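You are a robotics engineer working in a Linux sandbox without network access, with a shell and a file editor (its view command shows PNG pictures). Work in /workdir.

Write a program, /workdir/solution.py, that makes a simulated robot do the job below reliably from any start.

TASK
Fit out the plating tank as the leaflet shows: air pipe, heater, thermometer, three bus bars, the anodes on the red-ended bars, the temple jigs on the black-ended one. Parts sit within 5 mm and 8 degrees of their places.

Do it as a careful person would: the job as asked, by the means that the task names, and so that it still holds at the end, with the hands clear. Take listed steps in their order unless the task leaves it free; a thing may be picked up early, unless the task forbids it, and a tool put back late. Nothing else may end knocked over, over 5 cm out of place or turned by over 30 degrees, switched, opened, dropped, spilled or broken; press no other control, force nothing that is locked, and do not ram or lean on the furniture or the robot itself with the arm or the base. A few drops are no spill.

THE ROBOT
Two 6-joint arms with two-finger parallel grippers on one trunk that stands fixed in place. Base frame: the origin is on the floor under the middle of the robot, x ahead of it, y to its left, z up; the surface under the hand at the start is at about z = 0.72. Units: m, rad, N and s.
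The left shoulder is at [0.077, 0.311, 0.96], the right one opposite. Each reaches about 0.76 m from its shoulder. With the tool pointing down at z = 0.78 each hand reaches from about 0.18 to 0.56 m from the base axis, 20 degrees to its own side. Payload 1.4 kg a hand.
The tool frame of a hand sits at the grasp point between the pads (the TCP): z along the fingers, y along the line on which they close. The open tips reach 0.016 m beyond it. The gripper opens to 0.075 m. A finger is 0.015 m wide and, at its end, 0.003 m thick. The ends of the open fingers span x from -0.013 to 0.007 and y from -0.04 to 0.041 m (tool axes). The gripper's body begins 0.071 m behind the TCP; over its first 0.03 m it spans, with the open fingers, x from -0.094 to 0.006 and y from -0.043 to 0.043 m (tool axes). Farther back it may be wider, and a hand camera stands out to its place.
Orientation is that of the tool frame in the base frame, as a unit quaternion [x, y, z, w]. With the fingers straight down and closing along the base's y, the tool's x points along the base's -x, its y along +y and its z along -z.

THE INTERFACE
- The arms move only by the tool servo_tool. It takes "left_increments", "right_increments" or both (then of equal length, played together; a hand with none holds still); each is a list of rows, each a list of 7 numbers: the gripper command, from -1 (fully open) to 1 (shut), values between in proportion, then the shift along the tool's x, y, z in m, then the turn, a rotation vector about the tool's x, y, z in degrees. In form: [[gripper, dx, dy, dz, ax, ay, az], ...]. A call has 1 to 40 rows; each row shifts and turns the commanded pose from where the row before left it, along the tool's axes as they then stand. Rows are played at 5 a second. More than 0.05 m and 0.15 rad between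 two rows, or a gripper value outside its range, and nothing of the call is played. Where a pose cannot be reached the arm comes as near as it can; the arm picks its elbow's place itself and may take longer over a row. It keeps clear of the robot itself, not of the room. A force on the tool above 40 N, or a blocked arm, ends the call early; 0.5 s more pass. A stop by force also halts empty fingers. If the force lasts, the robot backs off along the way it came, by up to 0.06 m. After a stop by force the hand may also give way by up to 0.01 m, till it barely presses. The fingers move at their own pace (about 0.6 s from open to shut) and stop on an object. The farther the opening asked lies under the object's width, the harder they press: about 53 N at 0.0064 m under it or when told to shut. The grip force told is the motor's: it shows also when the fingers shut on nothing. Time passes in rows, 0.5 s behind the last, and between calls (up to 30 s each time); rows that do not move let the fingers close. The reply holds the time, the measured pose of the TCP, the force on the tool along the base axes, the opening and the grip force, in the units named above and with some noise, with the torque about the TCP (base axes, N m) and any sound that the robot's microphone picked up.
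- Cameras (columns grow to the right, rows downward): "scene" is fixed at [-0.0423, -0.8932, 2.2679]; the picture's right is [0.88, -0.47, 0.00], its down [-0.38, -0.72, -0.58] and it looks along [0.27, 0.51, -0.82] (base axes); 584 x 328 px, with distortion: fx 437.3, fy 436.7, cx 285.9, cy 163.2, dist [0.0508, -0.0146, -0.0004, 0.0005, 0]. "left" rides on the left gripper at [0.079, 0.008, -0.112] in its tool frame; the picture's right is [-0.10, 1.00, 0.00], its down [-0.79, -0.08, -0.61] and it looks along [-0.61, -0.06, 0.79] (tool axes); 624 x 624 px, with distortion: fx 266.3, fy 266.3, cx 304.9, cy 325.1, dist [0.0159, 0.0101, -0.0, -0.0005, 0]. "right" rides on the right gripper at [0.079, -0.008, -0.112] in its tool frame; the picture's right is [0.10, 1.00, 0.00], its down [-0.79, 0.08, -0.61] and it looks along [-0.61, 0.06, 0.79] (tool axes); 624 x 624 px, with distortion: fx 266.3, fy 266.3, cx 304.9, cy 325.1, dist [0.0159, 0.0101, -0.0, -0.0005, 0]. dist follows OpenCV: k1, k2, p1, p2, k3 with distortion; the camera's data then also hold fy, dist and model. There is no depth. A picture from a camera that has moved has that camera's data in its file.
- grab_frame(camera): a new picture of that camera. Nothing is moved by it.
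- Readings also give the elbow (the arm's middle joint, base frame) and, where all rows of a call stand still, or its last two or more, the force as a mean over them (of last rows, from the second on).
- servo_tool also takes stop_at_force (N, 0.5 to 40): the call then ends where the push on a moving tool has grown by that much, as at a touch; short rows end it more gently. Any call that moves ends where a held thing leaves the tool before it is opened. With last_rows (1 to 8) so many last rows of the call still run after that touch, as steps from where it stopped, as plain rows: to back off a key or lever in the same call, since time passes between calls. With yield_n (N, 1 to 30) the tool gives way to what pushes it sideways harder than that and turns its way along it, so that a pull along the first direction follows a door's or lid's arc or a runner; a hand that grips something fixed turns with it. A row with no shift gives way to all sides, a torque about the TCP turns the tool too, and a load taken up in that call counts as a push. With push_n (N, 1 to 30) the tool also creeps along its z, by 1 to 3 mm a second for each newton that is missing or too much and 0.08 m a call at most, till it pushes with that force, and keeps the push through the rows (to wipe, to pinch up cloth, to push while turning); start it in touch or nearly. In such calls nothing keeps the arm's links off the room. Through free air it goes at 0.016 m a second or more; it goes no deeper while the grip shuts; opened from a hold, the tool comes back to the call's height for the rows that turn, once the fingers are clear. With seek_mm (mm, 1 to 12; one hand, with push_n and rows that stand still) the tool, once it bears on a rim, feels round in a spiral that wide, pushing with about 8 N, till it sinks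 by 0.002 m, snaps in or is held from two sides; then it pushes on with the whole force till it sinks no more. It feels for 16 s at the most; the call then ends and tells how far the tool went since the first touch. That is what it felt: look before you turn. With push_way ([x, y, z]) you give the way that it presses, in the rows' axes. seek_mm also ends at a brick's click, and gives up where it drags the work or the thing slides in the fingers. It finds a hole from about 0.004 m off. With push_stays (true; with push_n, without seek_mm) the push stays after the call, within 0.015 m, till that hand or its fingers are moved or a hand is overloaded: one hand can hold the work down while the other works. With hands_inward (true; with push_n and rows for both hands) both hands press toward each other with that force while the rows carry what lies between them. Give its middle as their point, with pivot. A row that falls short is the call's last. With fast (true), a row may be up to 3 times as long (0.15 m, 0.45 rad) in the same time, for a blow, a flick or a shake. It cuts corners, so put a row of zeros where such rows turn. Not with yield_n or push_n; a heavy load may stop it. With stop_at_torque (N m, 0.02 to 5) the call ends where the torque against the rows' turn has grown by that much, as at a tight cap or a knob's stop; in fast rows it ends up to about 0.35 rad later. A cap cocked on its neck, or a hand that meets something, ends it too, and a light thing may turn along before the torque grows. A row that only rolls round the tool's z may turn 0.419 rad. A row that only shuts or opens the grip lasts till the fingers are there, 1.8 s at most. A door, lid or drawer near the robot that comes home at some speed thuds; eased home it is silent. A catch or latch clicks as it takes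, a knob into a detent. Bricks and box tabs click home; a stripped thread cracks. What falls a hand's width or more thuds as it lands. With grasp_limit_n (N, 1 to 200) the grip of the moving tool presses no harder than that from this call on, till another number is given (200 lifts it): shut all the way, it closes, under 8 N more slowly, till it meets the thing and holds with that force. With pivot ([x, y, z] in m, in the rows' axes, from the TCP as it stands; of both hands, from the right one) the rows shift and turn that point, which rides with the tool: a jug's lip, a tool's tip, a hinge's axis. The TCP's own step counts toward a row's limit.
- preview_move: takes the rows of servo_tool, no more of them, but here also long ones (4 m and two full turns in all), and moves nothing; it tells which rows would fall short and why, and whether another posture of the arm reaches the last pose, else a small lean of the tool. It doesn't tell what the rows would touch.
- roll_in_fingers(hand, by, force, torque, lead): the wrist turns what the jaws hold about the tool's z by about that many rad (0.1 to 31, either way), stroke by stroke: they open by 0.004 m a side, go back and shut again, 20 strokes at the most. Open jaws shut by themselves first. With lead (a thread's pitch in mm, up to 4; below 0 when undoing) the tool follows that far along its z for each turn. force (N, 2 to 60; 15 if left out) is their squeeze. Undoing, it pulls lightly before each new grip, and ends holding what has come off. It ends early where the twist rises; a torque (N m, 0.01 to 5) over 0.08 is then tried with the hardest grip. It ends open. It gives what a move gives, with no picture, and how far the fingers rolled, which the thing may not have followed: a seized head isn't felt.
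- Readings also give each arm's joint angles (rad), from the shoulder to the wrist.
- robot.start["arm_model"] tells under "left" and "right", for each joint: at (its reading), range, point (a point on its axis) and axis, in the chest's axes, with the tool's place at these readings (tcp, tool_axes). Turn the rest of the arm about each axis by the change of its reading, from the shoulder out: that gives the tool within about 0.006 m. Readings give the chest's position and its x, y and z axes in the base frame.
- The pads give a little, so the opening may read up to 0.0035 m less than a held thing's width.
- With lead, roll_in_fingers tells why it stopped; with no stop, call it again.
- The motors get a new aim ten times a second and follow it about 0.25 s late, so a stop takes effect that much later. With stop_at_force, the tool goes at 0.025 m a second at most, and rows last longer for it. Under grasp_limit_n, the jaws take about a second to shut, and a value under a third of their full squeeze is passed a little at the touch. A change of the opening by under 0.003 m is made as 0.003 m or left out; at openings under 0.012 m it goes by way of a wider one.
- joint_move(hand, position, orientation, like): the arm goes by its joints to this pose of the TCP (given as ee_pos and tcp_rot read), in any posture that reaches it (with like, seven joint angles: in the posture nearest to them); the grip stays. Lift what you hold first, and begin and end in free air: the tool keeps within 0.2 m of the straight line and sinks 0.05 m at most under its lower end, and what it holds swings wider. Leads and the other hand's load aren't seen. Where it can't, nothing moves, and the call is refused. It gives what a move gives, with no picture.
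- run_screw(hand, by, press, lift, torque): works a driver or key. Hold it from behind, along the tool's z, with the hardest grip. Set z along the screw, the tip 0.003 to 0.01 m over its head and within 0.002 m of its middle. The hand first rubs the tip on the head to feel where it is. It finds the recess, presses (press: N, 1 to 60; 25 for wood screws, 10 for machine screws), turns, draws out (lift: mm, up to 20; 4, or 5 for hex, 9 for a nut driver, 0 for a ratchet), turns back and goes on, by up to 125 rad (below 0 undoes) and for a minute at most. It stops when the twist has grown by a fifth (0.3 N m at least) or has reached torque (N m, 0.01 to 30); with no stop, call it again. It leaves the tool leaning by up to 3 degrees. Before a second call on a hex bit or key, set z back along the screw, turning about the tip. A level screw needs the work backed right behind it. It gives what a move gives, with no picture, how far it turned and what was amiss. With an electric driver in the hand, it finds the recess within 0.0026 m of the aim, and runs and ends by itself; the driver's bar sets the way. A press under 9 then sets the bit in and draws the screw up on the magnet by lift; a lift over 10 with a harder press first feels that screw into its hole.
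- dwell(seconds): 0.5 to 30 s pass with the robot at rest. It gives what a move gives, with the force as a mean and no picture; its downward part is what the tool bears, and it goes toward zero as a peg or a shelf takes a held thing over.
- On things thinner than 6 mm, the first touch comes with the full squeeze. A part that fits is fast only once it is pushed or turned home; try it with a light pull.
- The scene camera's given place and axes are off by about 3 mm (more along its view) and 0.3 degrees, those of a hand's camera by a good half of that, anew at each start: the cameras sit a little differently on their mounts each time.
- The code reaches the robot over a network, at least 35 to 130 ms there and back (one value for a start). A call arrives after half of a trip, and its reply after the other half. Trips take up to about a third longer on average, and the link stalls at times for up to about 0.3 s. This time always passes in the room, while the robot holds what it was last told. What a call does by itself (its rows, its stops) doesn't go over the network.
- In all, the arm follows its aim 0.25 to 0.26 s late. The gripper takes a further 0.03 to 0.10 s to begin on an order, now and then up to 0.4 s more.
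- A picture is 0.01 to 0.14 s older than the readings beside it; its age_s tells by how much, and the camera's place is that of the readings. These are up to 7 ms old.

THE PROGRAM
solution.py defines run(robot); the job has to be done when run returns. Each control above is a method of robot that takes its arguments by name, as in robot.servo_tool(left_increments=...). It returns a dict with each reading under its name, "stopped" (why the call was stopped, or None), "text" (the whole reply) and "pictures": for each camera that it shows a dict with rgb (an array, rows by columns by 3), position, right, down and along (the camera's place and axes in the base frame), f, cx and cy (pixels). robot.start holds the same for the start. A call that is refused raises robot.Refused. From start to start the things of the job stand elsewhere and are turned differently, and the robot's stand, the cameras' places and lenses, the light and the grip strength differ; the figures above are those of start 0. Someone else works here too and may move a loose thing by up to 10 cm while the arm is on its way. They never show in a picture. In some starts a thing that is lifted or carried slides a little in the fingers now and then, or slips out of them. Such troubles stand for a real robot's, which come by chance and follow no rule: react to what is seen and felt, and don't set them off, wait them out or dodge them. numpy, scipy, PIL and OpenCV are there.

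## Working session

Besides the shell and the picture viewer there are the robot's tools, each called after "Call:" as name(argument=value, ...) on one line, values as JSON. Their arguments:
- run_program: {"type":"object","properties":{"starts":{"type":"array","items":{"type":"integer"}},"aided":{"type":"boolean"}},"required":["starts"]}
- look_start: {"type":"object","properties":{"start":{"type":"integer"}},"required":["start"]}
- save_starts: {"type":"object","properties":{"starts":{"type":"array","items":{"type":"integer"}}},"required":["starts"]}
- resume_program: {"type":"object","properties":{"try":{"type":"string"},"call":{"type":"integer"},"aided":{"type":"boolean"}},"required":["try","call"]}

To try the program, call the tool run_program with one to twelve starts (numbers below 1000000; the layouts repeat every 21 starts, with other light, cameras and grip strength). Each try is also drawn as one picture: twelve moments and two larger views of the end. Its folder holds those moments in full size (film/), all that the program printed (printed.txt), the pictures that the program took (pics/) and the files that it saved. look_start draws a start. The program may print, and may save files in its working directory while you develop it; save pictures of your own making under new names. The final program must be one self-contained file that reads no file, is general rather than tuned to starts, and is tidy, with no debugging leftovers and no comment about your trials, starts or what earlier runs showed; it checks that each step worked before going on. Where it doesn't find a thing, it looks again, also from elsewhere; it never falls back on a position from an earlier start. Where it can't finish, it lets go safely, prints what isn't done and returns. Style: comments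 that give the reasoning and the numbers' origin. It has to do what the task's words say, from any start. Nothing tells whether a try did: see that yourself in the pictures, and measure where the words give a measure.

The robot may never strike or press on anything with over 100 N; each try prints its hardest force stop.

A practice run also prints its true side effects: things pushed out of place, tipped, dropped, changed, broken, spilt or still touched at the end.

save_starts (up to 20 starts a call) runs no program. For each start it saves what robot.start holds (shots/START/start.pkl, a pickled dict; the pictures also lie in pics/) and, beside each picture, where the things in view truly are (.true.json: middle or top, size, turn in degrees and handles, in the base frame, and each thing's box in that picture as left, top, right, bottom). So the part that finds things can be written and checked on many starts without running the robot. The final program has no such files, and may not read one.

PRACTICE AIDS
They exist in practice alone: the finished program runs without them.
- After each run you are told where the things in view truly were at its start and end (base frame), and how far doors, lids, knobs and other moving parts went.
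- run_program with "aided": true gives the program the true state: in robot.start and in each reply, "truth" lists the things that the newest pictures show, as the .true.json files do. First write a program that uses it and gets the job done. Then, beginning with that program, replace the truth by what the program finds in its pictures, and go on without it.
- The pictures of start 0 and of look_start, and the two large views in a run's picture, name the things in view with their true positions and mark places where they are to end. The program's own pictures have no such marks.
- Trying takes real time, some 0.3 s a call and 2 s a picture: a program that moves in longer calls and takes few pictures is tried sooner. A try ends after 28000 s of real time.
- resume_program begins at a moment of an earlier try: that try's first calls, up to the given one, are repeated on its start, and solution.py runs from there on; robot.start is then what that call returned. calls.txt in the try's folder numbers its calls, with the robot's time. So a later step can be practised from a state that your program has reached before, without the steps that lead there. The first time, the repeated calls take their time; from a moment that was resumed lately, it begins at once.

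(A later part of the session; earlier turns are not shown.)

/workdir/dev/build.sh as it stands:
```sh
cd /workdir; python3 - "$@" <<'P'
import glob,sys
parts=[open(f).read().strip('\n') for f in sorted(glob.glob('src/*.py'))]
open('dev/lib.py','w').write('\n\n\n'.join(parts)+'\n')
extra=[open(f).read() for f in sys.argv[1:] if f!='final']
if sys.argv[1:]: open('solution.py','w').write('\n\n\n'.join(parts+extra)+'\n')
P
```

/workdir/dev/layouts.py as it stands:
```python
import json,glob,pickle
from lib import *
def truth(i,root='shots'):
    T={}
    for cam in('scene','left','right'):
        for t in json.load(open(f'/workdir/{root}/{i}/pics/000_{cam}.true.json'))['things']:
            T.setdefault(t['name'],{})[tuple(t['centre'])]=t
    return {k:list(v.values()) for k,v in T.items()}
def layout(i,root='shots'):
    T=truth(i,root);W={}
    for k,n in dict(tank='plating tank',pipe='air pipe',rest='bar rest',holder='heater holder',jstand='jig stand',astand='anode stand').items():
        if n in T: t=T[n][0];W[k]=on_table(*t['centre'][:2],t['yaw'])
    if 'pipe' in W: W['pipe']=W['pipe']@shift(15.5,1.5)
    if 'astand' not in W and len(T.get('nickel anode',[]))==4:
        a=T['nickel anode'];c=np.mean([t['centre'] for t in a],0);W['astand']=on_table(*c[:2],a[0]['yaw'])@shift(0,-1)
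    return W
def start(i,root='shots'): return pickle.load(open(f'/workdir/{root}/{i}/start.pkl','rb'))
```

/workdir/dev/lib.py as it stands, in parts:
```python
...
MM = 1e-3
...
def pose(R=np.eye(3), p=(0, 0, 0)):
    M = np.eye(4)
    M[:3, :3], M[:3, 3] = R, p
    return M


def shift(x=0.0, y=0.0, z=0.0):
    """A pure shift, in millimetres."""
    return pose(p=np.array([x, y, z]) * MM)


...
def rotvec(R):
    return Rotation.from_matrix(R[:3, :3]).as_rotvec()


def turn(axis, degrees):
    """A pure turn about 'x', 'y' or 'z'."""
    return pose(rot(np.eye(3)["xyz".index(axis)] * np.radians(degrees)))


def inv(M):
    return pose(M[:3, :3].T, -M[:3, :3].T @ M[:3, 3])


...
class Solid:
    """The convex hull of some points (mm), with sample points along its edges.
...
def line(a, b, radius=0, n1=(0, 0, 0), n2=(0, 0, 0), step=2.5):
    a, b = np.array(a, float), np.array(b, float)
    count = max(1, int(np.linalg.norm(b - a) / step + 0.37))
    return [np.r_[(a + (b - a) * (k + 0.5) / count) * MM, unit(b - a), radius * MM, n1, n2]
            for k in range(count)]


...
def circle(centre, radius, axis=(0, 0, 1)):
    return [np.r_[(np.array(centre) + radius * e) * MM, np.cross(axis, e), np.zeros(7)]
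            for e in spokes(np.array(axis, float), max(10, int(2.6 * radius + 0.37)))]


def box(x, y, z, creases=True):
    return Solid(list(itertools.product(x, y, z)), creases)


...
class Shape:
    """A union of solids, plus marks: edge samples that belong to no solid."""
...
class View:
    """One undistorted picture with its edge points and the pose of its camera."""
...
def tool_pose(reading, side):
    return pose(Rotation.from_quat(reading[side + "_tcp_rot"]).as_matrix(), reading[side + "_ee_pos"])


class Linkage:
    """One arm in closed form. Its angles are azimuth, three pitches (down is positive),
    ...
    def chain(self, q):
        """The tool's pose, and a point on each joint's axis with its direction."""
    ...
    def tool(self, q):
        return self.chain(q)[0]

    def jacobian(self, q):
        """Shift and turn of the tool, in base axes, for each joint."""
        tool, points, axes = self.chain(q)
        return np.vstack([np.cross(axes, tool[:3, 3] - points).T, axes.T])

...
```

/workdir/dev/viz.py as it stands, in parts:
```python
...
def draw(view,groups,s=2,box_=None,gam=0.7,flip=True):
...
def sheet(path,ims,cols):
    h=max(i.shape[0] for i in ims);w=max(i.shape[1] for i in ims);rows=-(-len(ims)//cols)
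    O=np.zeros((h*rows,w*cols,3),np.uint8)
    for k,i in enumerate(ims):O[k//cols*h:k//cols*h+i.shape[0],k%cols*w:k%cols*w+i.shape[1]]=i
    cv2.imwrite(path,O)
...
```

Call:
run_program(starts=[7,9])

```text
start 7: the program ran to its end; ended at 238 s after 246 calls; force stops 0; side effects: none; picture: runs/008_start7/film.png
truly, at the start (base frame, m): plating tank middle [0.593, -0.086, 0.779], turned -90.0 degrees; air pipe middle [0.43, -0.398, 0.797], turned -91.0 degrees; rod heater middle [0.394, 0.23, 0.799], turned -104.0 degrees; stem thermometer middle [0.382, 0.181, 0.795], turned -104.0 degrees; red-ended bus bar middle [0.383, -0.06, 0.74], turned -101.0 degrees; black-ended bus bar middle [0.354, -0.054, 0.74], turned -101.0 degrees; red-ended bus bar middle [0.412, -0.066, 0.74], turned -101.0 degrees; nickel anode middle [0.503, 0.203, 0.805], turned -93.0 degrees; nickel anode middle [0.499, 0.129, 0.805], turned -93.0 degrees; nickel anode middle [0.573, 0.2, 0.805], turned -93.0 degrees; nickel anode middle [0.569, 0.126, 0.805], turned -93.0 degrees; temple jig middle [0.511, -0.319, 0.805], turned -89.0 degrees; temple jig middle [0.581, -0.317, 0.805], turned -89.0 degrees; bar rest middle [0.383, -0.06, 0.729], turned -101.0 degrees; heater holder middle [0.388, 0.206, 0.772], turned -104.0 degrees; jig stand middle [0.546, -0.318, 0.78], turned -89.0 degrees
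truly, at the end (base frame, m): plating tank middle [0.593, -0.086, 0.779], turned -90.0 degrees; air pipe middle [0.43, -0.398, 0.797], turned -91.0 degrees; rod heater middle [0.394, 0.23, 0.799], turned -104.0 degrees; stem thermometer middle [0.382, 0.181, 0.795], turned -104.0 degrees; red-ended bus bar middle [0.383, -0.06, 0.74], turned -101.0 degrees; black-ended bus bar middle [0.354, -0.054, 0.74], turned -101.0 degrees; red-ended bus bar middle [0.412, -0.066, 0.74], turned -101.0 degrees; nickel anode middle [0.503, 0.203, 0.805], turned -93.0 degrees; nickel anode middle [0.499, 0.129, 0.805], turned -93.0 degrees; nickel anode middle [0.573, 0.2, 0.805], turned -93.0 degrees; nickel anode middle [0.569, 0.126, 0.805], turned -93.0 degrees; temple jig middle [0.511, -0.319, 0.805], turned -89.0 degrees; temple jig middle [0.581, -0.317, 0.805], turned -89.0 degrees; anode stand middle [0.536, 0.164, 0.78], turned -93.0 degrees; heater holder middle [0.388, 0.206, 0.772], turned -104.0 degrees; jig stand middle [0.546, -0.318, 0.78], turned -89.0 degrees
clock: 237.6
left_ee_pos: [0.5217, 0.1166, 0.9723]
left_tcp_rot: [0.005, 0.943, -0.011, 0.333]
left_wrist_force: [0.5, -0.6, -1.5]
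left_torque: [0.01, 0.11, -0.01]
left_grip_width: 0.0749
left_grasp_force: 0.1
left_joint angles: [0.429, 0.447, 0.0, 1.401, 0.651, 1.812, 0.337]
left_elbow: [0.182, 0.244, 1.198]
right_ee_pos: [0.4026, -0.2989, 0.9764]
right_tcp_rot: [0.003, 0.992, 0.003, 0.129]
right_wrist_force: [-0.1, 0.1, -0.3]
right_torque: [0.03, -0.03, -0.02]
right_grip_width: 0.0749
right_grasp_force: 0.0
right_joint angles: [0.0, 0.195, 0.0, 1.611, 1.075, 1.566, 0.005]
right_elbow: [0.131, -0.3001, 1.2189]
left joints allow a turn about the tool's z of: [2.443, -1.745]
chest position: [-0.0002, -0.0002, 0.9601]
chest axes: [[1.0, 0.0, 0.0], [0.0, 1.0, 0.0], [0.0, 0.0, 1.0]]

start 9: the program ran to its end; ended at 264 s after 246 calls; force stops 0; side effects: none; picture: runs/008_start9/film.png
truly, at the start (base frame, m): plating tank middle [0.569, -0.057, 0.779], turned -79.0 degrees; air pipe middle [0.456, -0.43, 0.797], turned -76.0 degrees; rod heater middle [0.364, 0.26, 0.799], turned -69.0 degrees; stem thermometer middle [0.381, 0.213, 0.795], turned -69.0 degrees; red-ended bus bar middle [0.374, -0.038, 0.74], turned -87.0 degrees; black-ended bus bar middle [0.344, -0.04, 0.74], turned -87.0 degrees; red-ended bus bar middle [0.404, -0.037, 0.74], turned -87.0 degrees; nickel anode middle [0.499, 0.264, 0.805], turned -74.0 degrees; nickel anode middle [0.519, 0.192, 0.805], turned -74.0 degrees; nickel anode middle [0.566, 0.283, 0.805], turned -74.0 degrees; nickel anode middle [0.586, 0.212, 0.805], turned -74.0 degrees; temple jig middle [0.574, -0.317, 0.805], turned -88.0 degrees; temple jig middle [0.644, -0.314, 0.805], turned -88.0 degrees; bar rest middle [0.374, -0.038, 0.729], turned -87.0 degrees; heater holder middle [0.372, 0.237, 0.772], turned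 -69.0 degrees; jig stand middle [0.609, -0.316, 0.78], turned -88.0 degrees
truly, at the end (base frame, m): plating tank middle [0.569, -0.057, 0.779], turned -79.0 degrees; air pipe middle [0.456, -0.43, 0.797], turned -76.0 degrees; rod heater middle [0.364, 0.26, 0.799], turned -69.0 degrees; stem thermometer middle [0.381, 0.213, 0.795], turned -69.0 degrees; red-ended bus bar middle [0.374, -0.038, 0.74], turned -87.0 degrees; black-ended bus bar middle [0.344, -0.04, 0.74], turned -87.0 degrees; red-ended bus bar middle [0.404, -0.037, 0.74], turned -87.0 degrees; nickel anode middle [0.499, 0.264, 0.805], turned -74.0 degrees; nickel anode middle [0.519, 0.192, 0.805], turned -74.0 degrees; nickel anode middle [0.566, 0.283, 0.805], turned -74.0 degrees; nickel anode middle [0.586, 0.212, 0.805], turned -74.0 degrees; temple jig middle [0.574, -0.317, 0.805], turned -88.0 degrees; temple jig middle [0.644, -0.314, 0.805], turned -88.0 degrees; anode stand middle [0.542, 0.238, 0.78], turned -74.0 degrees; heater holder middle [0.372, 0.237, 0.772], turned -69.0 degrees; jig stand middle [0.609, -0.316, 0.78], turned -88.0 degrees
clock: 264.4
left_ee_pos: [0.5189, 0.1159, 0.9716]
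left_tcp_rot: [0.006, 0.943, -0.011, 0.332]
left_wrist_force: [0.1, -1.2, -1.6]
left_torque: [-0.01, 0.09, -0.08]
left_grip_width: 0.075
left_grasp_force: 0.1
left_joint angles: [0.435, 0.442, 0.0, 1.41, 0.651, 1.815, 0.342]
left_elbow: [0.18, 0.2438, 1.199]
right_ee_pos: [0.4023, -0.2987, 0.9768]
right_tcp_rot: [0.003, 0.992, 0.003, 0.13]
right_wrist_force: [0.5, -0.3, 0.0]
right_torque: [0.04, -0.05, -0.06]
right_grip_width: 0.075
right_grasp_force: 0.1
right_joint angles: [0.0, 0.194, 0.0, 1.613, 1.077, 1.566, 0.007]
right_elbow: [0.1311, -0.2999, 1.219]
left joints allow a turn about the tool's z of: [2.443, -1.745]
chest position: [-0.0, -0.0001, 0.9602]
chest axes: [[1.0, 0.0, 0.0], [0.0, 1.0, 0.0], [0.0, 0.0, 1.0]]
```

```bash
cd /workdir; ls runs
```

```text
003_start16
004_start16
005_start16
006_start16
007_start16
007_start7
007_start9
008_start7
008_start9
```

```bash
cd /workdir; cat > dev/t13.py <<'P'
import sys;sys.path.insert(0,'dev')
from layouts import *
np.set_printoptions(precision=1,suppress=True,linewidth=170)
def fuse(K,r,s):
    M=tool_pose(r,s);q=(np.array(r[s+'_joint angles'])[K.JOINTS]-K.zero)*K.signs;q0=q.copy()
    for _ in range(2):
        T,P,A=K.chain(q);J=K.jacobian(q)
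        Je=np.zeros((3,6));Je[:,:2]=np.cross(A[:2],P[2]-P[:2]).T
        H=np.vstack([J[:3]/1e-4,J[3:]/6e-4,Je/1e-4,np.eye(6)/5e-4])
        e=np.r_[(M-T)[:3,3]/1e-4,rotvec(M[:3,:3]@T[:3,:3].T)/6e-4,(np.array(r[s+'_elbow'])-P[2])/1e-4,(q0-q)/5e-4]
        q=q+np.linalg.lstsq(H,e,rcond=None)[0]
    return q
if __name__=='__main__':
  img=np.full((6*170,2*900,3),255,np.uint8)
  for col,run in enumerate(['008_start7','008_start9']):
    st,log=pickle.load(open(f'runs/{run}/log.pkl','rb'));Ks={s:Linkage(st,s) for s in('left','right')}
    C=np.array([l[2] for l in log]);Q=np.array([fuse(Ks[l[0]],l[3],l[0]) for l in log]);kind=np.array([l[1] for l in log])
    E=(Q-C)*1e3
    for seg in range(3):
        i=np.arange(len(log))[seg*81:(seg+1)*81];i=i[1:]
        dq=(Q[i]-Q[i-1])*1e3;out=[]
        for j in range(6):
            st_=kind[i]=='step'
            up=E[i,j][(dq[:,j]>3)&st_];dn=E[i,j][(dq[:,j]<-3)&st_]
            out.append('%5.1f(%3.1f)/%5.1f(%3.1f)'%(up.mean(),up.std(),dn.mean(),dn.std()))
        print(run,seg,*out)
        d=i[kind[i]=='dwell'];print('     dwell change rms',np.sqrt(((Q[d]-Q[d-1])**2).mean(0))*1e3,'toward cmd',np.mean((Q[d]-Q[d-1])*np.sign(C[d]-Q[d-1]),0)*1e3)
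        for j in range(6):
            for k in i:
                if kind[k]!='step':continue
                x=(C[k,j]-Q[k-1,j])*1e3;y=(Q[k,j]-C[k,j])*1e3
                cv2.circle(img,(int(col*900+seg*300+150+x*3.5),int(j*170+85-y*3.5)),2,(200,0,0),-1)
            cv2.line(img,(col*900+seg*300+10,j*170+85),(col*900+seg*300+290,j*170+85),(0,0,0));cv2.line(img,(col*900+seg*300+150,j*170+10),(col*900+seg*300+150,j*170+160),(0,0,0))
  cv2.imwrite('v/a.png',img)
P
python3 dev/t13.py
```

```text
008_start7 0  -1.2(1.2)/ -0.0(1.2)  -5.8(2.7)/  1.6(1.5)   5.7(4.0)/  1.3(4.7) -10.7(5.9)/  9.4(6.8)  -7.0(4.6)/  7.8(6.0) -10.9(2.9)/ 11.0(3.4)
     dwell change rms [0.3 1.1 1.9 1.5 1.2 1.5] toward cmd [0.1 0.4 0.4 0.6 0.3 0.7]
008_start7 1  -0.6(1.5)/ -1.9(1.4)  -2.1(2.0)/  3.1(2.6)  -0.7(2.3)/  0.6(3.4)  -6.4(6.5)/  8.6(4.8) -10.0(4.3)/  9.6(3.7) -10.5(5.3)/ 12.1(4.2)
     dwell change rms [0.5 0.6 1.2 2.2 1.6 2.9] toward cmd [0.1 0.3 0.5 1.1 0.7 1.3]
008_start7 2  -0.0(2.6)/  1.4(2.0)  -3.0(2.1)/  5.7(4.7)   0.8(4.3)/  1.4(7.2) -11.8(3.9)/  9.0(6.3) -11.6(3.7)/  8.4(3.9) -12.1(4.0)/ 12.5(2.3)
     dwell change rms [0.5 0.6 1.7 2.5 3.2 2.1] toward cmd [0.1 0.2 0.4 1.1 1.9 1. ]
008_start9 0  -1.1(1.0)/  1.1(1.1)  -4.4(2.1)/  4.7(3.0)   4.3(4.1)/  0.5(4.1) -13.1(7.0)/ 14.5(7.2)  -7.4(4.5)/ 12.9(3.2)  -9.7(3.3)/  8.5(3.2)
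     dwell change rms [0.5 0.7 1.7 1.7 0.8 2.5] toward cmd [ 0.1  0.1 -0.4  0.8  0.3  1.1]
008_start9 1  -0.4(1.8)/  0.2(2.1)  -0.3(3.0)/  3.3(2.0)  -2.9(4.8)/  1.2(3.2)  -9.5(4.3)/  9.1(4.5)  -9.0(4.2)/ 11.3(3.4)  -9.3(3.1)/  8.0(4.2)
     dwell change rms [0.7 1.  1.7 2.4 1.8 2.6] toward cmd [0.2 0.5 0.7 1.1 0.8 1.2]
008_start9 2  -0.9(0.6)/  0.7(0.7)  -1.7(1.7)/  5.9(2.1)  -1.5(4.7)/ -2.7(4.3)  -9.1(2.7)/  8.7(6.3) -10.0(3.2)/ 10.6(4.8) -12.7(4.2)/ 11.3(2.4)
     dwell change rms [0.4 0.8 2.1 0.8 2.6 1. ] toward cmd [0.1 0.3 1.  0.3 1.1 0.4]
```

View /workdir/v/a.png

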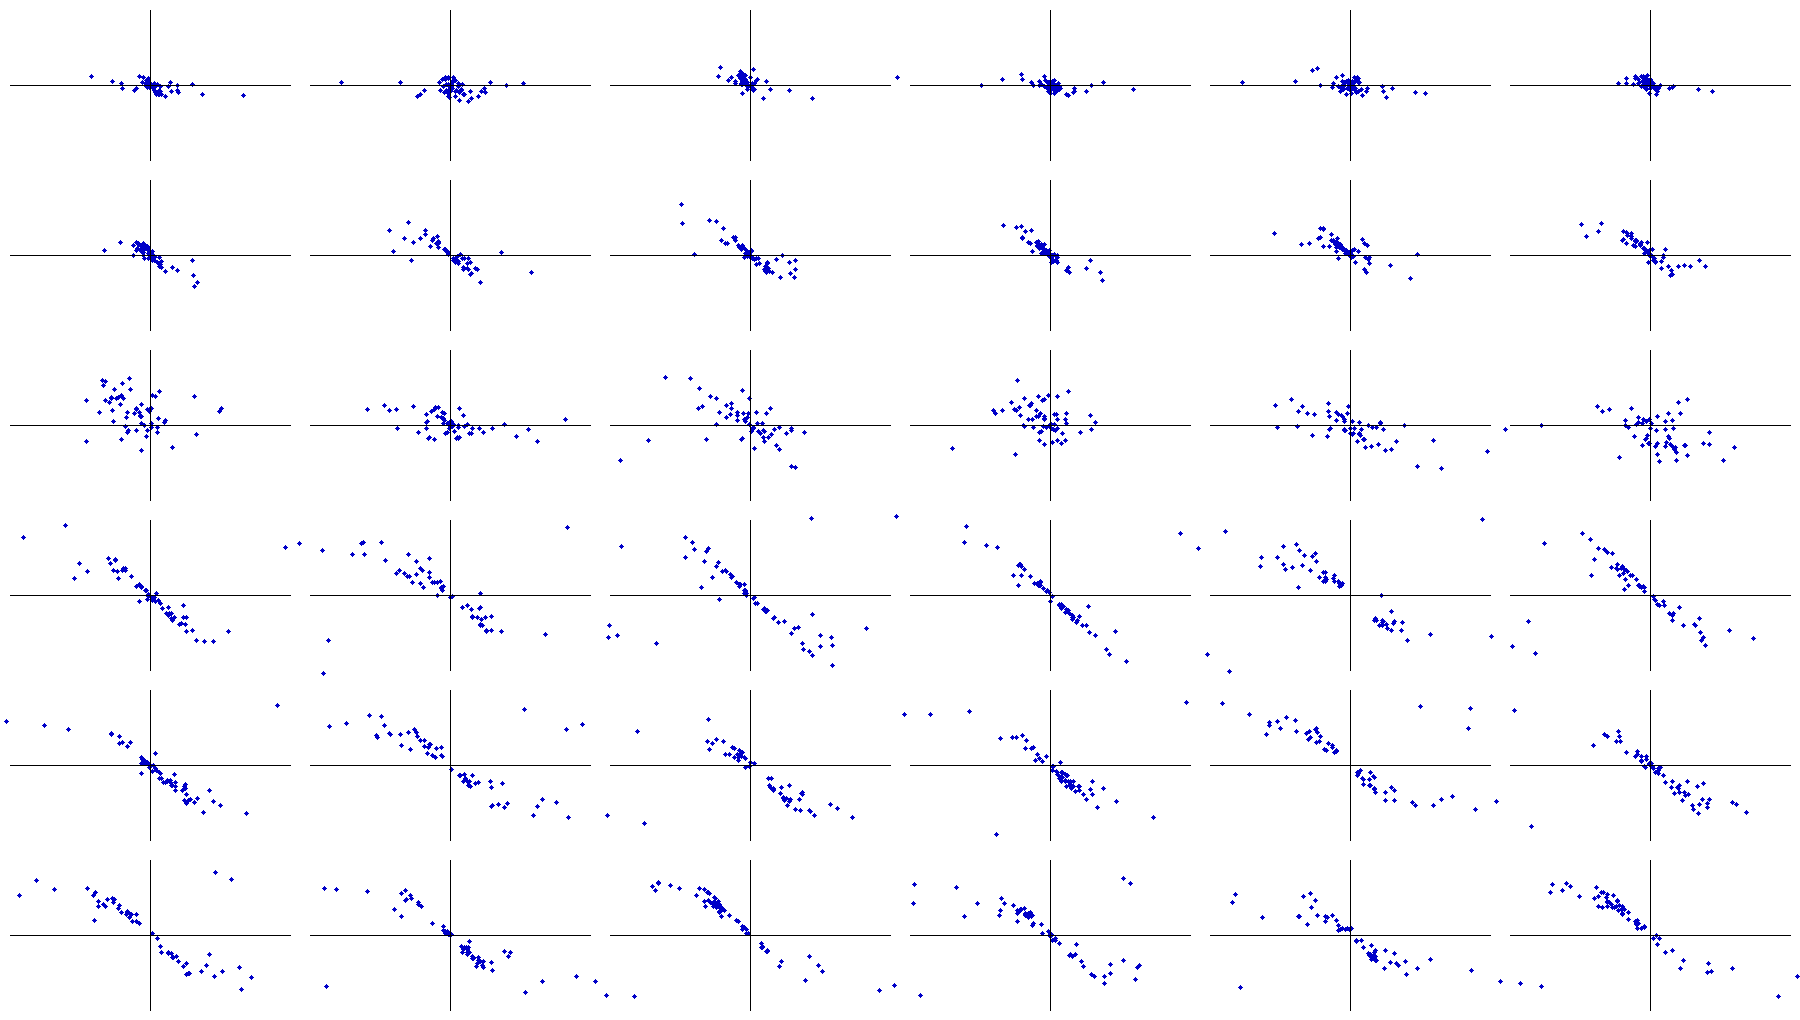

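```bash
cd /workdir; cat > dev/t14.py <<'P'
from t13 import *
st,log=pickle.load(open(f'runs/008_start9/log.pkl','rb'));Ks={s:Linkage(st,s) for s in('left','right')}
C=np.array([l[2] for l in log]);Q=np.array([fuse(Ks[l[0]],l[3],l[0]) for l in log]);kind=np.array([l[1] for l in log])
for k in range(1,50):
    s=log[k][0];K=Ks[s]
    print(kind[k][0],'dC',(C[k]-C[k-1])*1e3,'dQ',(Q[k]-Q[k-1])*1e3,'E',(Q[k]-C[k])*1e3,'P',(K.tool(Q[k])-K.tool(C[k]))[:3,3]*1e3,log[k][3][s+'_wrist_force'],round(log[k][3]['clock']-log[k-1][3]['clock'],1))
P
cd /workdir; PYTHONPATH=dev python3 dev/t14.py | sed 's/  */ /g'
```

```text
Traceback (most recent call last):
  File "/workdir/dev/t14.py", line 1, in <module>
    from t13 import *
  File "/workdir/dev/t13.py", line 2, in <module>
    from layouts import *
  File "/workdir/dev/layouts.py", line 2, in <module>
    from lib import *
  File "/workdir/dev/lib.py", line 3, in <module>
    import cv2
ModuleNotFoundError: No module named 'cv2'
```

```bash
cd /workdir; python3 dev/t14.py | sed 's/  */ /g'
```

```text
s dC [ 0. 9.6 0. 0. 16.3 0. ] dQ [ 0.5 7.9 0. -2.6 2. -0.9] E [ 0.6 -7.3 5.6 5.5 -3. 6. ] P [-2.2 -0.8 1. ] [-0.6, -0.1, 2.1] 0.9
d dC [0. 0. 0. 0. 0. 0.] dQ [-0.1 0.1 0.3 -2.1 0.3 0.9] E [ 0.5 -7.1 5.9 3.4 -2.7 6.9] P [-1.9 -0.6 1.1] [-0.6, -1.3, 1.9] 1.6
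s dC [-1.1 -6.2 -5.1 0. 0. 0. ] dQ [ 0.7 -1. -4.6 -0.1 -1.3 -0.6] E [ 2.3 -1.9 6.4 3.3 -4. 6.2] P [-2.1 0.1 -1.8] [4.7, 1.2, 1.3] 0.9
s dC [-11.2 0. -9.6 9.9 -45.4 0. ] dQ [-12. 0.2 -11.8 0.1 -27.1 -1.3] E [ 1.4 -1.7 4.3 -6.5 14.3 4.9] P [-0.4 3.4 -0.3] [-5.6, -2.6, -3.0] 0.9
s dC [ 2. 0. -4.4 0. 10.1 0. ] dQ [ 0.2 -0. -3.5 -0.5 -2.9 0.7] E [-0.3 -1.7 5.1 -7. 1.4 5.6] P [ 0.3 0.5 -0.2] [-2.5, -0.1, -1.0] 0.8
d dC [0. 0. 0. 0. 0. 0.] dQ [-0.5 -0.1 -0.1 0.1 1. -0.1] E [-0.7 -1.8 5. -7. 2.3 5.5] P [ 0.4 0.4 -0.1] [-1.4, -0.6, -0.4] 1.6
s dC [ 6.2 -2. 13.8 -15.6 14.4 3.2] dQ [ 5.9 -0.6 6.6 0.1 3.5 0.7] E [-1. -0.3 -2.1 8.8 -8.5 3. ] P [-0.7 -2.3 0. ] [3.3, 0.9, 1.1] 0.9
s dC [-6.3 0. 0. 60. 0. 24. ] dQ [-4.7 -1.7 10.4 29.5 1.1 13.7] E [ 0.6 -2. 8.3 -21.7 -7.4 -7.3] P [ 2.7 -0.2 0.8] [6.5, 3.1, 1.4] 0.8
s dC [ 1.8 0. -0.9 0. 0. 0. ] dQ [-0.4 1.3 3.5 2.6 -0.1 1.7] E [ -1.6 -0.7 12.6 -19.1 -7.5 -5.6] P [ 1.7 -1.8 -1.8] [1.0, 0.1, -2.1] 0.9
d dC [0. 0. 0. 0. 0. 0.] dQ [ 0. -0.9 0.4 0.5 0. 0. ] E [ -1.6 -1.6 13. -18.6 -7.4 -5.6] P [ 1.5 -1.8 -1.6] [0.7, 0.6, -0.5] 1.6
s dC [ 0. 0. -2.6 0. 0. 0. ] dQ [ 0.4 1.5 -12.4 8.1 -0.2 -0.2] E [ -1.2 -0.1 3.3 -10.5 -7.7 -5.8] P [ 1.9 -1.5 0.3] [-6.9, -2.3, -3.6] 1.0
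s dC [ 0. 0.5 0. 0. -3.2 0. ] dQ [-0. 0.1 -0.7 1.7 0. 0.1] E [-1.2 -0.5 2.5 -8.8 -4.4 -5.7] P [ 1.6 -1.1 0.5] [-5.5, -2.0, -3.4] 0.8
s dC [ 5.4 -1.3 6.1 -32.6 -1. -5.7] dQ [ 4.6 -0.4 1.1 -4.2 -0.2 -0.2] E [-2.1 0.5 -2.5 19.6 -3.7 -0.2] P [-2.8 -2.9 -1.7] [-6.2, -3.6, -2.7] 0.9
d dC [0. 0. 0. 0. 0. 0.] dQ [ 0.2 0.1 -0.6 -1.4 0.3 0.1] E [-1.8 0.6 -3.1 18.2 -3.4 -0.1] P [-2.4 -2.6 -1.3] [-5.6, -2.6, -1.8] 1.6
s dC [-0.3 -1.9 -5. 0. 0. 0. ] dQ [ 0.2 -0.3 -2.4 -4. 1.2 -0.3] E [-1.3 2.2 -0.5 14.2 -2.2 -0.4] P [-2.3 -2. -2.7] [4.3, 0.8, 1.9] 0.9
s dC [0. 1.2 0. 3.7 0. 1.3] dQ [ 1.2 0.3 0.7 -5. -0.1 0.2] E [-0.1 1.3 0.2 5.6 -2.3 -1.5] P [-1. -0.9 -1.4] [-3.2, -2.5, -2.6] 0.9
s dC [ 0. -0.3 0.1 -2.5 -1.5 0. ] dQ [ 0.2 -0. -0.1 0.1 -0.8 0.6] E [ 0. 1.6 -0.1 8.2 -1.5 -0.9] P [-1.5 -0.9 -1.8] [-3.7, -2.4, -2.3] 0.8
d dC [0. 0. 0. 0. 0. 0.] dQ [-0.2 -0.1 -0.3 -0.1 0.6 0.2] E [-0.2 1.5 -0.4 8.1 -0.9 -0.7] P [-1.4 -0.8 -1.6] [-3.3, -1.4, -3.2] 1.7
s dC [-0.7 0. -0.8 13.6 0. 0. ] dQ [-1.2 -0.9 8. 0.3 0.5 -0.7] E [-0.6 0.5 8.4 -5.3 -0.4 -1.4] P [-0.5 -0.7 -2.8] [5.7, 3.0, 1.5] 0.8
s dC [ 2.5 0.3 -0. -14.2 6.2 -15.5] dQ [ 2.2 1.1 -5.7 -0.3 0.4 -7. ] E [-1. 1.3 2.7 8.6 -6.2 7.1] P [-1.7 -2. -2.6] [-3.8, -2.0, -3.0] 0.9
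s dC [ -2.4 6.9 0. 0. -29.2 -19.6] dQ [ -1.8 0.7 0.6 0. -7.7 -13.3] E [-0.4 -4.9 3.3 8.6 15.2 13.5] P [-2.9 1.9 -0.2] [-5.2, -1.8, -0.2] 0.9
d dC [0. 0. 0. 0. 0. 0.] dQ [ 0.8 0.2 -0.4 -0.3 -3.3 -4.1] E [ 0.4 -4.7 3. 8.3 11.9 9.4] P [-2.7 1.6 -0.1] [-6.0, -3.0, -1.6] 1.6
s dC [ 7.3 0. -10.7 -60. 27.3 0. ] dQ [ 5. 0.2 -9.4 -46.3 8.6 -3.1] E [-1.9 -4.5 4.2 22. -6.7 6.2] P [-4.3 -3.8 -2.2] [-5.3, -3.1, -2.4] 0.9
s dC [ 0. 0.1 3.2 -2.4 0. 0. ] dQ [ 1. 0.3 -1.6 -9.4 1.9 0. ] E [-0.9 -4.4 -0.6 14.9 -4.8 6.3] P [-2.4 -2.1 0.6] [-4.0, -3.0, -0.7] 0.9
s dC [ 0. 10. -10.3 60. 0. -6.7] dQ [ 2.1 9.4 -5.4 28.2 -1.2 -3.9] E [ 1.1 -4.9 4.3 -16.9 -6.1 9.1] P [2.3 0.9 3.3] [-6.7, -4.9, -2.3] 0.8
d dC [0. 0. 0. 0. 0. 0.] dQ [ 0. 0.4 -0.4 4.9 0.1 -1.7] E [ 1.2 -4.5 3.9 -12. -6. 7.4] P [1.5 0.5 2.5] [-7.2, -4.1, -2.2] 1.7
s dC [ -1.9 -10.1 15.8 -19.2 3.6 2.8] dQ [-3.2 -2.2 10.7 0.2 1.2 -1.4] E [-0.1 3.4 -1.2 7.4 -8.4 3.2] P [-0.8 -1.7 -2.1] [8.2, 3.7, 2.7] 1.0
s dC [ 0. 0. 0. 3. 0. 16.] dQ [-1.4 -0.2 4.3 -1.1 2.4 1. ] E [ -1.5 3.2 3.1 3.2 -6. -11.8] P [-0.7 -2.7 -3.1] [7.2, 2.6, -0.1] 0.9
s dC [ 0. 0. -1.6 0. 0. 0. ] dQ [ 0.9 0.6 -5.4 -0. -0.6 0.6] E [ -0.7 3.9 -0.7 3.2 -6.6 -11.2] P [-0. -2. -2.] [-3.3, -1.8, -3.0] 0.8
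d dC [0. 0. 0. 0. 0. 0.] dQ [ 0. -0.1 -0.3 -0.2 0.8 -0.5] E [ -0.6 3.7 -1. 3.1 -5.7 -11.7] P [ 0. -1.9 -1.8] [-2.4, -1.1, -2.9] 1.7
s dC [-0.8 0. 0. -0.1 0. -2.2] dQ [-0.6 -0.1 -0.2 -0. 1.1 0.6] E [-0.4 3.7 -1.2 3.1 -4.7 -8.9] P [-0. -1.5 -1.7] [0.3, 0.0, -1.3] 0.9
s dC [-44. 1.7 0. 0. 0. 0. ] dQ [-41.3 -0. 1.3 -0.4 1.7 1.4] E [ 2.3 1.9 0.2 2.7 -3. -7.5] P [-0.8 0.2 -1.3] [2.7, 2.0, 1.7] 0.9
s dC [ 26.1 -11.4 13.1 15.8 1.5 9.8] dQ [22.6 -4.9 13.5 1.6 -0.1 8.9] E [ -1.2 8.4 0.6 -11.5 -4.6 -8.4] P [ 2.6 -0.9 -2.9] [10.5, 3.0, 2.0] 0.8
d dC [0. 0. 0. 0. 0. 0.] dQ [ 1.1 -2.7 6.8 -0.1 0.1 1.9] E [ -0.1 5.7 7.4 -11.7 -4.6 -6.5] P [ 1. -0.8 -4.1] [8.5, 3.2, 1.2] 1.7
s dC [-3.2 0.3 0. -4. 0. 18.4] dQ [-2. 1.5 -8. -0. -0.1 15.6] E [ 1.1 6.9 -0.5 -7.7 -4.6 -9.3] P [ 1.7 0. -2.3] [-1.2, -1.3, -3.5] 0.8
s dC [ 1.7 -2.8 0. 0. 14.4 -1.7] dQ [ 1.8 -1.8 -0.6 0.4 8.5 4.8] E [ 1.1 8. -1.1 -7.3 -10.5 -2.8] P [ 2. -0.6 -2.5] [2.4, -0.4, -3.3] 0.9
s dC [ 0.6 -0.2 0.5 -1. 0. 0. ] dQ [ 0.3 -0.1 -0.1 -0. 0.7 0.4] E [ 0.8 8.1 -1.7 -6.4 -9.8 -2.4] P [ 1.9 -0.6 -2.5] [1.0, 0.0, -2.5] 0.9
d dC [0. 0. 0. 0. 0. 0.] dQ [ 0.1 -0.2 -0.3 0.1 -0. 0. ] E [ 0.9 7.8 -2. -6.2 -9.8 -2.4] P [ 2. -0.6 -2.2] [3.0, 0.6, -0.9] 1.6
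s dC [-1.4 0. -0. 5.1 1.9 -4.6] dQ [-2.3 -3.2 5. 0.5 4.6 -1.7] E [ 0. 4.6 3. -10.8 -7. 0.5] P [ 1.8 -0.5 -1.9] [8.5, 3.8, 1.6] 0.8
s dC [ 12. 4.2 -0.9 -11.8 -9.2 -8.9] dQ [11.8 -0.1 0.4 0.1 -1.1 -2.4] E [-0.1 0.2 4.2 1.1 1. 6.9] P [-1. 0. -1.9] [-2.0, -2.2, -3.0] 0.9
s dC [ 0. 0. 2.6 10.3 0. 0. ] dQ [-0.8 -0.4 0.4 0.6 1.3 -1.3] E [-0.9 -0.2 2. -8.6 2.3 5.6] P [1.3 0.7 0.4] [4.0, 2.1, 1.2] 0.9
d dC [0. 0. 0. 0. 0. 0.] dQ [-0.1 -0.1 0.1 0.2 -0. -0. ] E [-1. -0.3 2.1 -8.4 2.3 5.6] P [1.3 0.6 0.4] [5.0, 1.1, 0.6] 1.6
s dC [ 0. 0.3 -2.8 -3.7 -7.3 0. ] dQ [ 0.7 0.4 -3.4 -0.1 -1.7 0.7] E [-0.3 -0.2 1.5 -4.8 7.9 6.3] P [ 0.3 1.6 -0. ] [-4.2, -2.5, -2.2] 0.9
s dC [ 1.3 0. 0. 0. 20. 0. ] dQ [ 0. -0.3 1. 0.6 7.3 -0.5] E [-1.6 -0.5 2.5 -4.2 -4.8 5.8] P [ 0.8 -1.2 -0. ] [6.6, 2.6, 2.1] 0.8
s dC [1.2 0. 0.2 0.2 3.3 0. ] dQ [ 1.4 -0.4 4.6 -0.6 2. -0.7] E [-1.3 -0.9 6.9 -5. -6.1 5.2] P [ 0.1 -1.6 -1.4] [5.5, 2.4, 0.6] 1.0
d dC [0. 0. 0. 0. 0. 0.] dQ [ 1.5 -0.4 -0.3 -0.1 -0.5 0.4] E [ 0.2 -1.3 6.5 -5.1 -6.6 5.5] P [-0.1 -0.8 -1. ] [0.8, -0.1, -1.4] 1.7
s dC [ -0.6 4.1 3.4 -8.8 -13.2 -9. ] dQ [-1.9 1.8 -5.2 -0.3 0.3 -8.9] E [-1.1 -3.6 -2.1 3.4 7. 5.7] P [-0.4 0.7 2.1] [-7.0, -3.8, -1.2] 0.9
s dC [14.1 8. 0. 0. 0. 60. ] dQ [15.9 10.1 -2.3 -0.7 -2.4 39.2] E [ 0.8 -1.5 -4.3 2.6 4.6 -15.1] P [-0. 0.6 2. ] [-7.8, -3.3, -2.5] 0.9
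s dC [ 3.2 -1.3 0. 0. 0. 2.3] dQ [ 2.8 0.2 -0.2 -0. 0.5 6.4] E [ 0.3 0.1 -4.5 2.6 5.1 -10.9] P [0.1 0.7 1.2] [3.1, 0.6, 1.6] 0.9
```

```bash
cd /workdir; cat > dev/x_joint2.py <<'P'
import pickle
DOWN=pose(np.diag([-1.,1,-1]))
def run(robot):
    np.set_printoptions(precision=1,suppress=True,linewidth=170)
    rng=np.random.default_rng(0);side='right';S={}
    def jm(G):
        robot.joint_move(hand=side,position=G[:3,3].tolist(),orientation=Rotation.from_matrix(G[:3,:3]).as_quat().tolist())
        S['C']=G.copy();S['r']=robot.dwell(seconds=1.0)
    def to(N,n=1,z=0,**k):
        D=inv(S['C'])@N;S['C']=N
        S['r']=robot.servo_tool(**{side+'_increments':[[1,*D[:3,3]/n,0,0,0]]*n+[[1,0,0,0,0,0,0]]*z},**k)
    P=lambda:np.array(S['r'][side+'_ee_pos'])
    out=open('out.txt','w')
    def pr(*a):print(*a,file=out,flush=True)
    G=pose(p=(.58,-.13,.96))@turn('y',-45)@DOWN
    jm(G);to(G,1,4)
    for gain,z in((1,0),(.6,0),(.6,3)):
        for t in range(8):
            goal=G[:3,3]+rng.normal(size=3)*.006;to(pose(p=goal-P())@S['C'],2);es=[]
            for i in range(8):
                e=goal-P();es.append(np.linalg.norm(e)*1e3)
                if es[-1]<.6:break
                to(pose(p=gain*e)@S['C'],1,z)
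            pr('settle',gain,z,np.array(es))
    for step,gain in((2,0),(2,.6),(5,.6)):
        jm(G@shift(-10,0,-10));to(G,4);g=P();es=[]
        for i in range(10):
            e=g-P();e[2]=0
            to(pose(p=gain*e+[0,0,-step*MM])@S['C'],1 if step<3 else 2);es.append((P()-g)*1e3+[0,0,(i+1)*step])
        pr('descend',step,gain);pr(np.array(es).T)
    G=pose(p=(.42,-.24,.90))@turn('z',10)@turn('y',-30)@DOWN
    G[:2,3]=(.56,-.255)
    jm(G)
    for i in range(4):to(shift(z=-35)@S['C'],5)
    for i in range(26):
        to(shift(z=-2)@S['C']);pr('press',S['C'][:3,3]*1e3,P()*1e3,S['r'][side+'_wrist_force'],S['r']['stopped'])
        if P()[2]-S['C'][2,3]>.012:break
    for i in range(2):
        S['r']=robot.dwell(seconds=2);pr('dwell',P()*1e3,S['r'][side+'_wrist_force'])
    for i in range(8):
        to(shift(z=2)@S['C']);pr('up',S['C'][:3,3]*1e3,P()*1e3,S['r'][side+'_wrist_force'],S['r']['stopped'])
    to(shift(z=10)@S['C'],2);to(shift(z=-5)@S['C'],2);pr(S['C'][:3,3]*1e3,P()*1e3)
    to(shift(z=-25)@S['C'],12,stop_at_force=5);pr(S['r']['text'])
    to(S['C'],1);pr(P())
    to(shift(z=30)@S['C'],3);pr(P())
P
bash dev/build.sh dev/x_joint2.py
python3 -c "
import cv2,numpy as np
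ims=[cv2.imread('/workdir/m/%s.png'%n)[::-1,::-1] for n in ['ht1','ht2','an3']]
ims=[cv2.resize((255*(i[y:y+200,x:x+200]/255.)**0.6).astype(np.uint8),None,fx=3,fy=3,interpolation=cv2.INTER_CUBIC) for i,(x,y) in zip(ims,[(210,330),(210,330),(200,330)])]
cv2.imwrite('/workdir/v/a.png',np.hstack(ims))"
```

```text
(no output)
```

Call:
run_program(starts=[0])

```text
start 0: the program ran to its end; ended at 214 s after 224 calls; force stops 0; side effects: none; picture: runs/009_start0/film.png
truly, at the start (base frame, m): plating tank middle [0.54, -0.045, 0.779], turned -92.0 degrees; air pipe middle [0.418, -0.337, 0.797], turned -85.0 degrees; rod heater middle [0.391, 0.276, 0.799], turned -73.0 degrees; stem thermometer middle [0.406, 0.228, 0.795], turned -73.0 degrees; red-ended bus bar middle [0.362, -0.046, 0.74], turned -88.0 degrees; black-ended bus bar middle [0.332, -0.047, 0.74], turned -88.0 degrees; red-ended bus bar middle [0.392, -0.045, 0.74], turned -88.0 degrees; nickel anode middle [0.501, 0.244, 0.805], turned -89.0 degrees; nickel anode middle [0.502, 0.17, 0.805], turned -89.0 degrees; nickel anode middle [0.571, 0.245, 0.805], turned -89.0 degrees; nickel anode middle [0.572, 0.171, 0.805], turned -89.0 degrees; temple jig middle [0.54, -0.376, 0.805], turned -62.0 degrees; temple jig middle [0.602, -0.343, 0.805], turned -62.0 degrees; bar rest middle [0.362, -0.046, 0.729], turned -88.0 degrees; heater holder middle [0.399, 0.252, 0.772], turned -73.0 degrees; jig stand middle [0.571, -0.359, 0.78], turned -62.0 degrees
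truly, at the end (base frame, m): plating tank middle [0.54, -0.045, 0.779], turned -92.0 degrees; air pipe middle [0.418, -0.337, 0.797], turned -85.0 degrees; rod heater middle [0.391, 0.276, 0.799], turned -73.0 degrees; stem thermometer middle [0.406, 0.228, 0.795], turned -73.0 degrees; red-ended bus bar middle [0.362, -0.046, 0.74], turned -88.0 degrees; black-ended bus bar middle [0.332, -0.047, 0.74], turned -88.0 degrees; red-ended bus bar middle [0.392, -0.045, 0.74], turned -88.0 degrees; nickel anode middle [0.501, 0.244, 0.805], turned -89.0 degrees; nickel anode middle [0.502, 0.17, 0.805], turned -89.0 degrees; nickel anode middle [0.571, 0.245, 0.805], turned -89.0 degrees; nickel anode middle [0.572, 0.171, 0.805], turned -89.0 degrees; temple jig middle [0.541, -0.376, 0.805], turned -62.0 degrees; temple jig middle [0.603, -0.343, 0.805], turned -62.0 degrees; jig stand middle [0.572, -0.359, 0.78], turned -62.0 degrees; bar rest middle [0.362, -0.046, 0.729], turned -88.0 degrees; plating tank leaflet middle [0.791, -0.07, 0.973], turned -90.0 degrees
```

```bash
cd /workdir; cat runs/009*/out.txt
```

```text
settle 1 0 [ 2.3  4.2  7.6  7.2  8.8 10.4 10.   9.8]
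settle 1 0 [ 9.5 10.1 10.8 11.1 11.3 10.3 10.2 10.1]
settle 1 0 [5.3 2.7 3.5 1.6 1.  0.2]
settle 1 0 [4.1 7.3 5.2 6.5 7.5 5.7 5.4 5. ]
settle 1 0 [0.3]
settle 1 0 [ 6.9  6.5  7.1  8.3  9.4 10.2  9.8  9.5]
settle 1 0 [3.3 3.1 4.3 4.2 3.8 2.9 1.2 0.6]
settle 1 0 [2.2 2.  2.6 1.4 0.6]
settle 0.6 0 [5.1 2.6 0.3]
settle 0.6 0 [6.  1.7 1.4 1.2 0.8 0.7 0.7 0.7]
settle 0.6 0 [1.7 1.6 1.4 2.9 0.6]
settle 0.6 0 [3.3 2.7 4.8 1.4 0.6 0.6]
settle 0.6 0 [4.6 1.2 1.3 1.  2.1 1.  1.4 1.4]
settle 0.6 0 [4.5 1.9 1.  1.  1.1 1.1 0.9 1. ]
settle 0.6 0 [3.3 1.5 0.7 0.6 1.6 1.7 0.8 0.9]
settle 0.6 0 [3.8 1.2 1.1 1.2 0.2]
settle 0.6 3 [4.4 0.9 0.8 0.8 0.9 1.6 1.5 2.9]
settle 0.6 3 [2.5 1.4 0.9 0.8 0.5]
settle 0.6 3 [1.4 0.8 0.8 0.8 0.5]
settle 0.6 3 [2.4 0.5]
settle 0.6 3 [6.4 1.3 0.5]
settle 0.6 3 [5.1 2.  0.9 0.4]
settle 0.6 3 [4.3 2.7 1.5 1.  0.8 0.7 2.8 0.9]
settle 0.6 3 [5.5 3.8 1.8 1.  0.8 0.7 0.5]
descend 2 0
[[ 1.1  1.7  0.6  0.8  1.6  1.1  0.9  1.2  1.4  0.9]
 [ 0.5  0.6  0.1  0.2  0.3  0.8  0.1  0.5  0.3  0.6]
 [ 0.2  1.1 -0.3 -0.1  0.7  0.4  0.1  0.2  0.6  0.3]]
descend 2 0.6
[[ 0.7  0.4 -0.7  0.4  0.   0.6 -0.7  0.2 -0.1  0.4]
 [-0.1  0.2 -0.1 -0.5  0.4  0.  -0.1  0.3  0.3  0.1]
 [ 0.4  0.7 -0.9  1.4  1.1  2.2  0.7  2.7  2.4  3.4]]
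descend 5 0.6
[[ 0.3 -0.1  0.7 -0.2 -0.1  0.3  0.   0.4 -0.4  0. ]
 [-0.1 -0.3  0.5 -0.1 -0.1  0.2  0.1  0.   0.  -0.1]
 [ 1.1  1.1  3.4  2.4  3.2  2.9  3.8  3.4  3.4  3.2]]
press [ 560. -255.  758.] [ 559.6 -255.2  762. ] [-3.9, 0.7, 9.1] None
press [ 560. -255.  756.] [ 560.  -254.3  761.6] [-5.1, -0.4, 12.0] None
press [ 560. -255.  754.] [ 564.  -253.9  761.6] [-8.6, 0.0, 12.2] None
press [ 560. -255.  752.] [ 566.4 -253.1  761.3] [-7.5, 1.7, 13.5] None
press [ 560. -255.  750.] [ 569.4 -252.2  760.9] [-6.8, 2.7, 15.0] None
press [ 560. -255.  748.] [ 571.8 -251.6  760.9] [-7.8, 4.1, 17.1] None
dwell [ 573.2 -251.5  761. ] [-10.0, 2.8, 14.6]
dwell [ 573.4 -251.6  761. ] [-8.6, 3.1, 15.0]
up [ 560. -255.  750.] [ 573.4 -251.7  761.6] [-4.4, 4.0, 11.5] None
up [ 560. -255.  752.] [ 573.5 -251.7  762. ] [-3.6, 2.8, 10.3] None
up [ 560. -255.  754.] [ 572.7 -251.7  762.4] [-4.1, 2.3, 9.5] None
up [ 560. -255.  756.] [ 571.  -252.5  762.5] [-2.9, 2.3, 6.5] None
up [ 560. -255.  758.] [ 568.2 -253.4  762.6] [-0.3, 0.8, 5.7] None
up [ 560. -255.  760.] [ 565.8 -254.3  762.7] [-4.5, 1.7, 6.0] None
up [ 560. -255.  762.] [ 564.5 -254.9  762.9] [1.9, 1.5, 1.7] None
up [ 560. -255.  764.] [ 564.7 -255.   763.4] [-0.9, 0.4, -1.4] None
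[ 560. -255.  769.] [ 559.8 -254.9  768.7]
clock: 212.4
left_ee_pos: [0.2609, 0.4627, 0.9734]
left_tcp_rot: [-0.005, 1.0, 0.004, -0.002]
left_wrist_force: [-0.2, -1.1, 0.3]
left_torque: [0.0, 0.02, -0.01]
left_grip_width: 0.075
left_grasp_force: 0.1
left_joint angles: [-0.583, 0.084, 0.0, 1.766, 1.292, 1.58, -0.572]
left_elbow: [0.095, 0.3229, 1.223]
right_ee_pos: [0.5612, -0.2558, 0.7631]
right_tcp_rot: [-0.08, 0.962, 0.02, 0.259]
right_wrist_force: [1.2, 1.2, 3.2]
right_torque: [-0.15, -0.22, -0.07]
right_grip_width: 0.0
right_grasp_force: 40.9
right_joint angles: [0.082, 0.829, 0.0, 1.595, 0.194, 1.531, -0.075]
right_elbow: [0.2741, -0.282, 1.1377]
right joints allow a turn about the tool's z of: [2.094, -1.92]
chest position: [0.0, 0.0001, 0.9598]
chest axes: [[1.0, 0.0, 0.0001], [0.0, 1.0, -0.0001], [-0.0001, 0.0001, 1.0]]
stopped in row 7 (right hand): the force on the tool changed by as much as was asked; the commanded pose now lies on the row's line, as far along as the tool got
[ 0.6 -0.3  0.8]
[ 0.6 -0.3  0.8]
```

View /workdir/v/a.png

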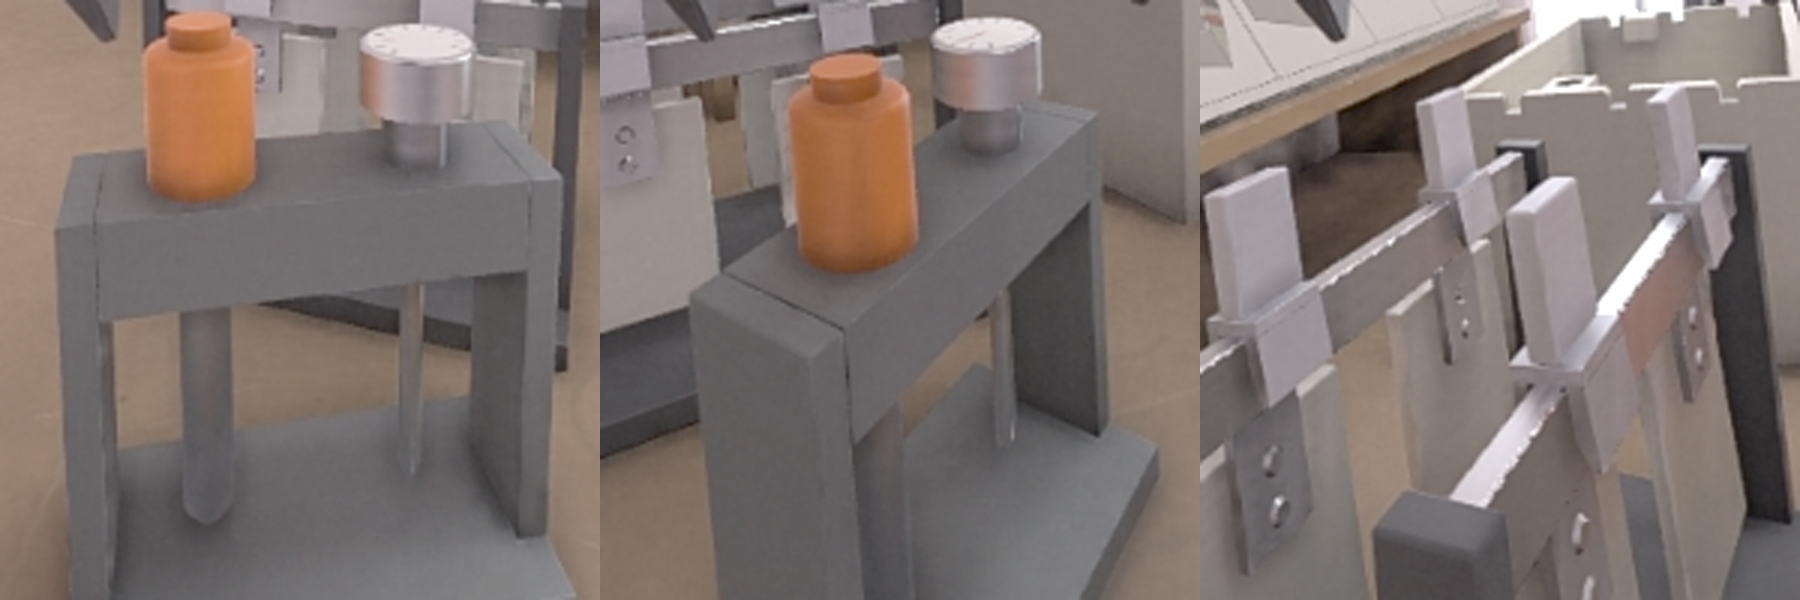

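```bash
cd /workdir
cat > dev/t15.py <<'P'
import sys;sys.path.insert(0,'dev')
from layouts import *;from viz import *
ims=[]
SH=Shape([box((-15,170),(-385,385),(843,855)),box((685, 950), (-330, 190), (720, 845)),Solid([(x, y, z) for y in (-280, 140) for x, z in ((690, 840), (950, 840), (950, 1110), (885, 1110))])])
for i in(0,10,11,3):
    v=View(start(i)['pictures']['scene']);ims.append(draw(v,[SH.samples[::3]],1.6,flip=False,gam=.5))
sheet('v/a.png',ims,2)
P
python3 dev/t15.py
```

```text
(no output)
```

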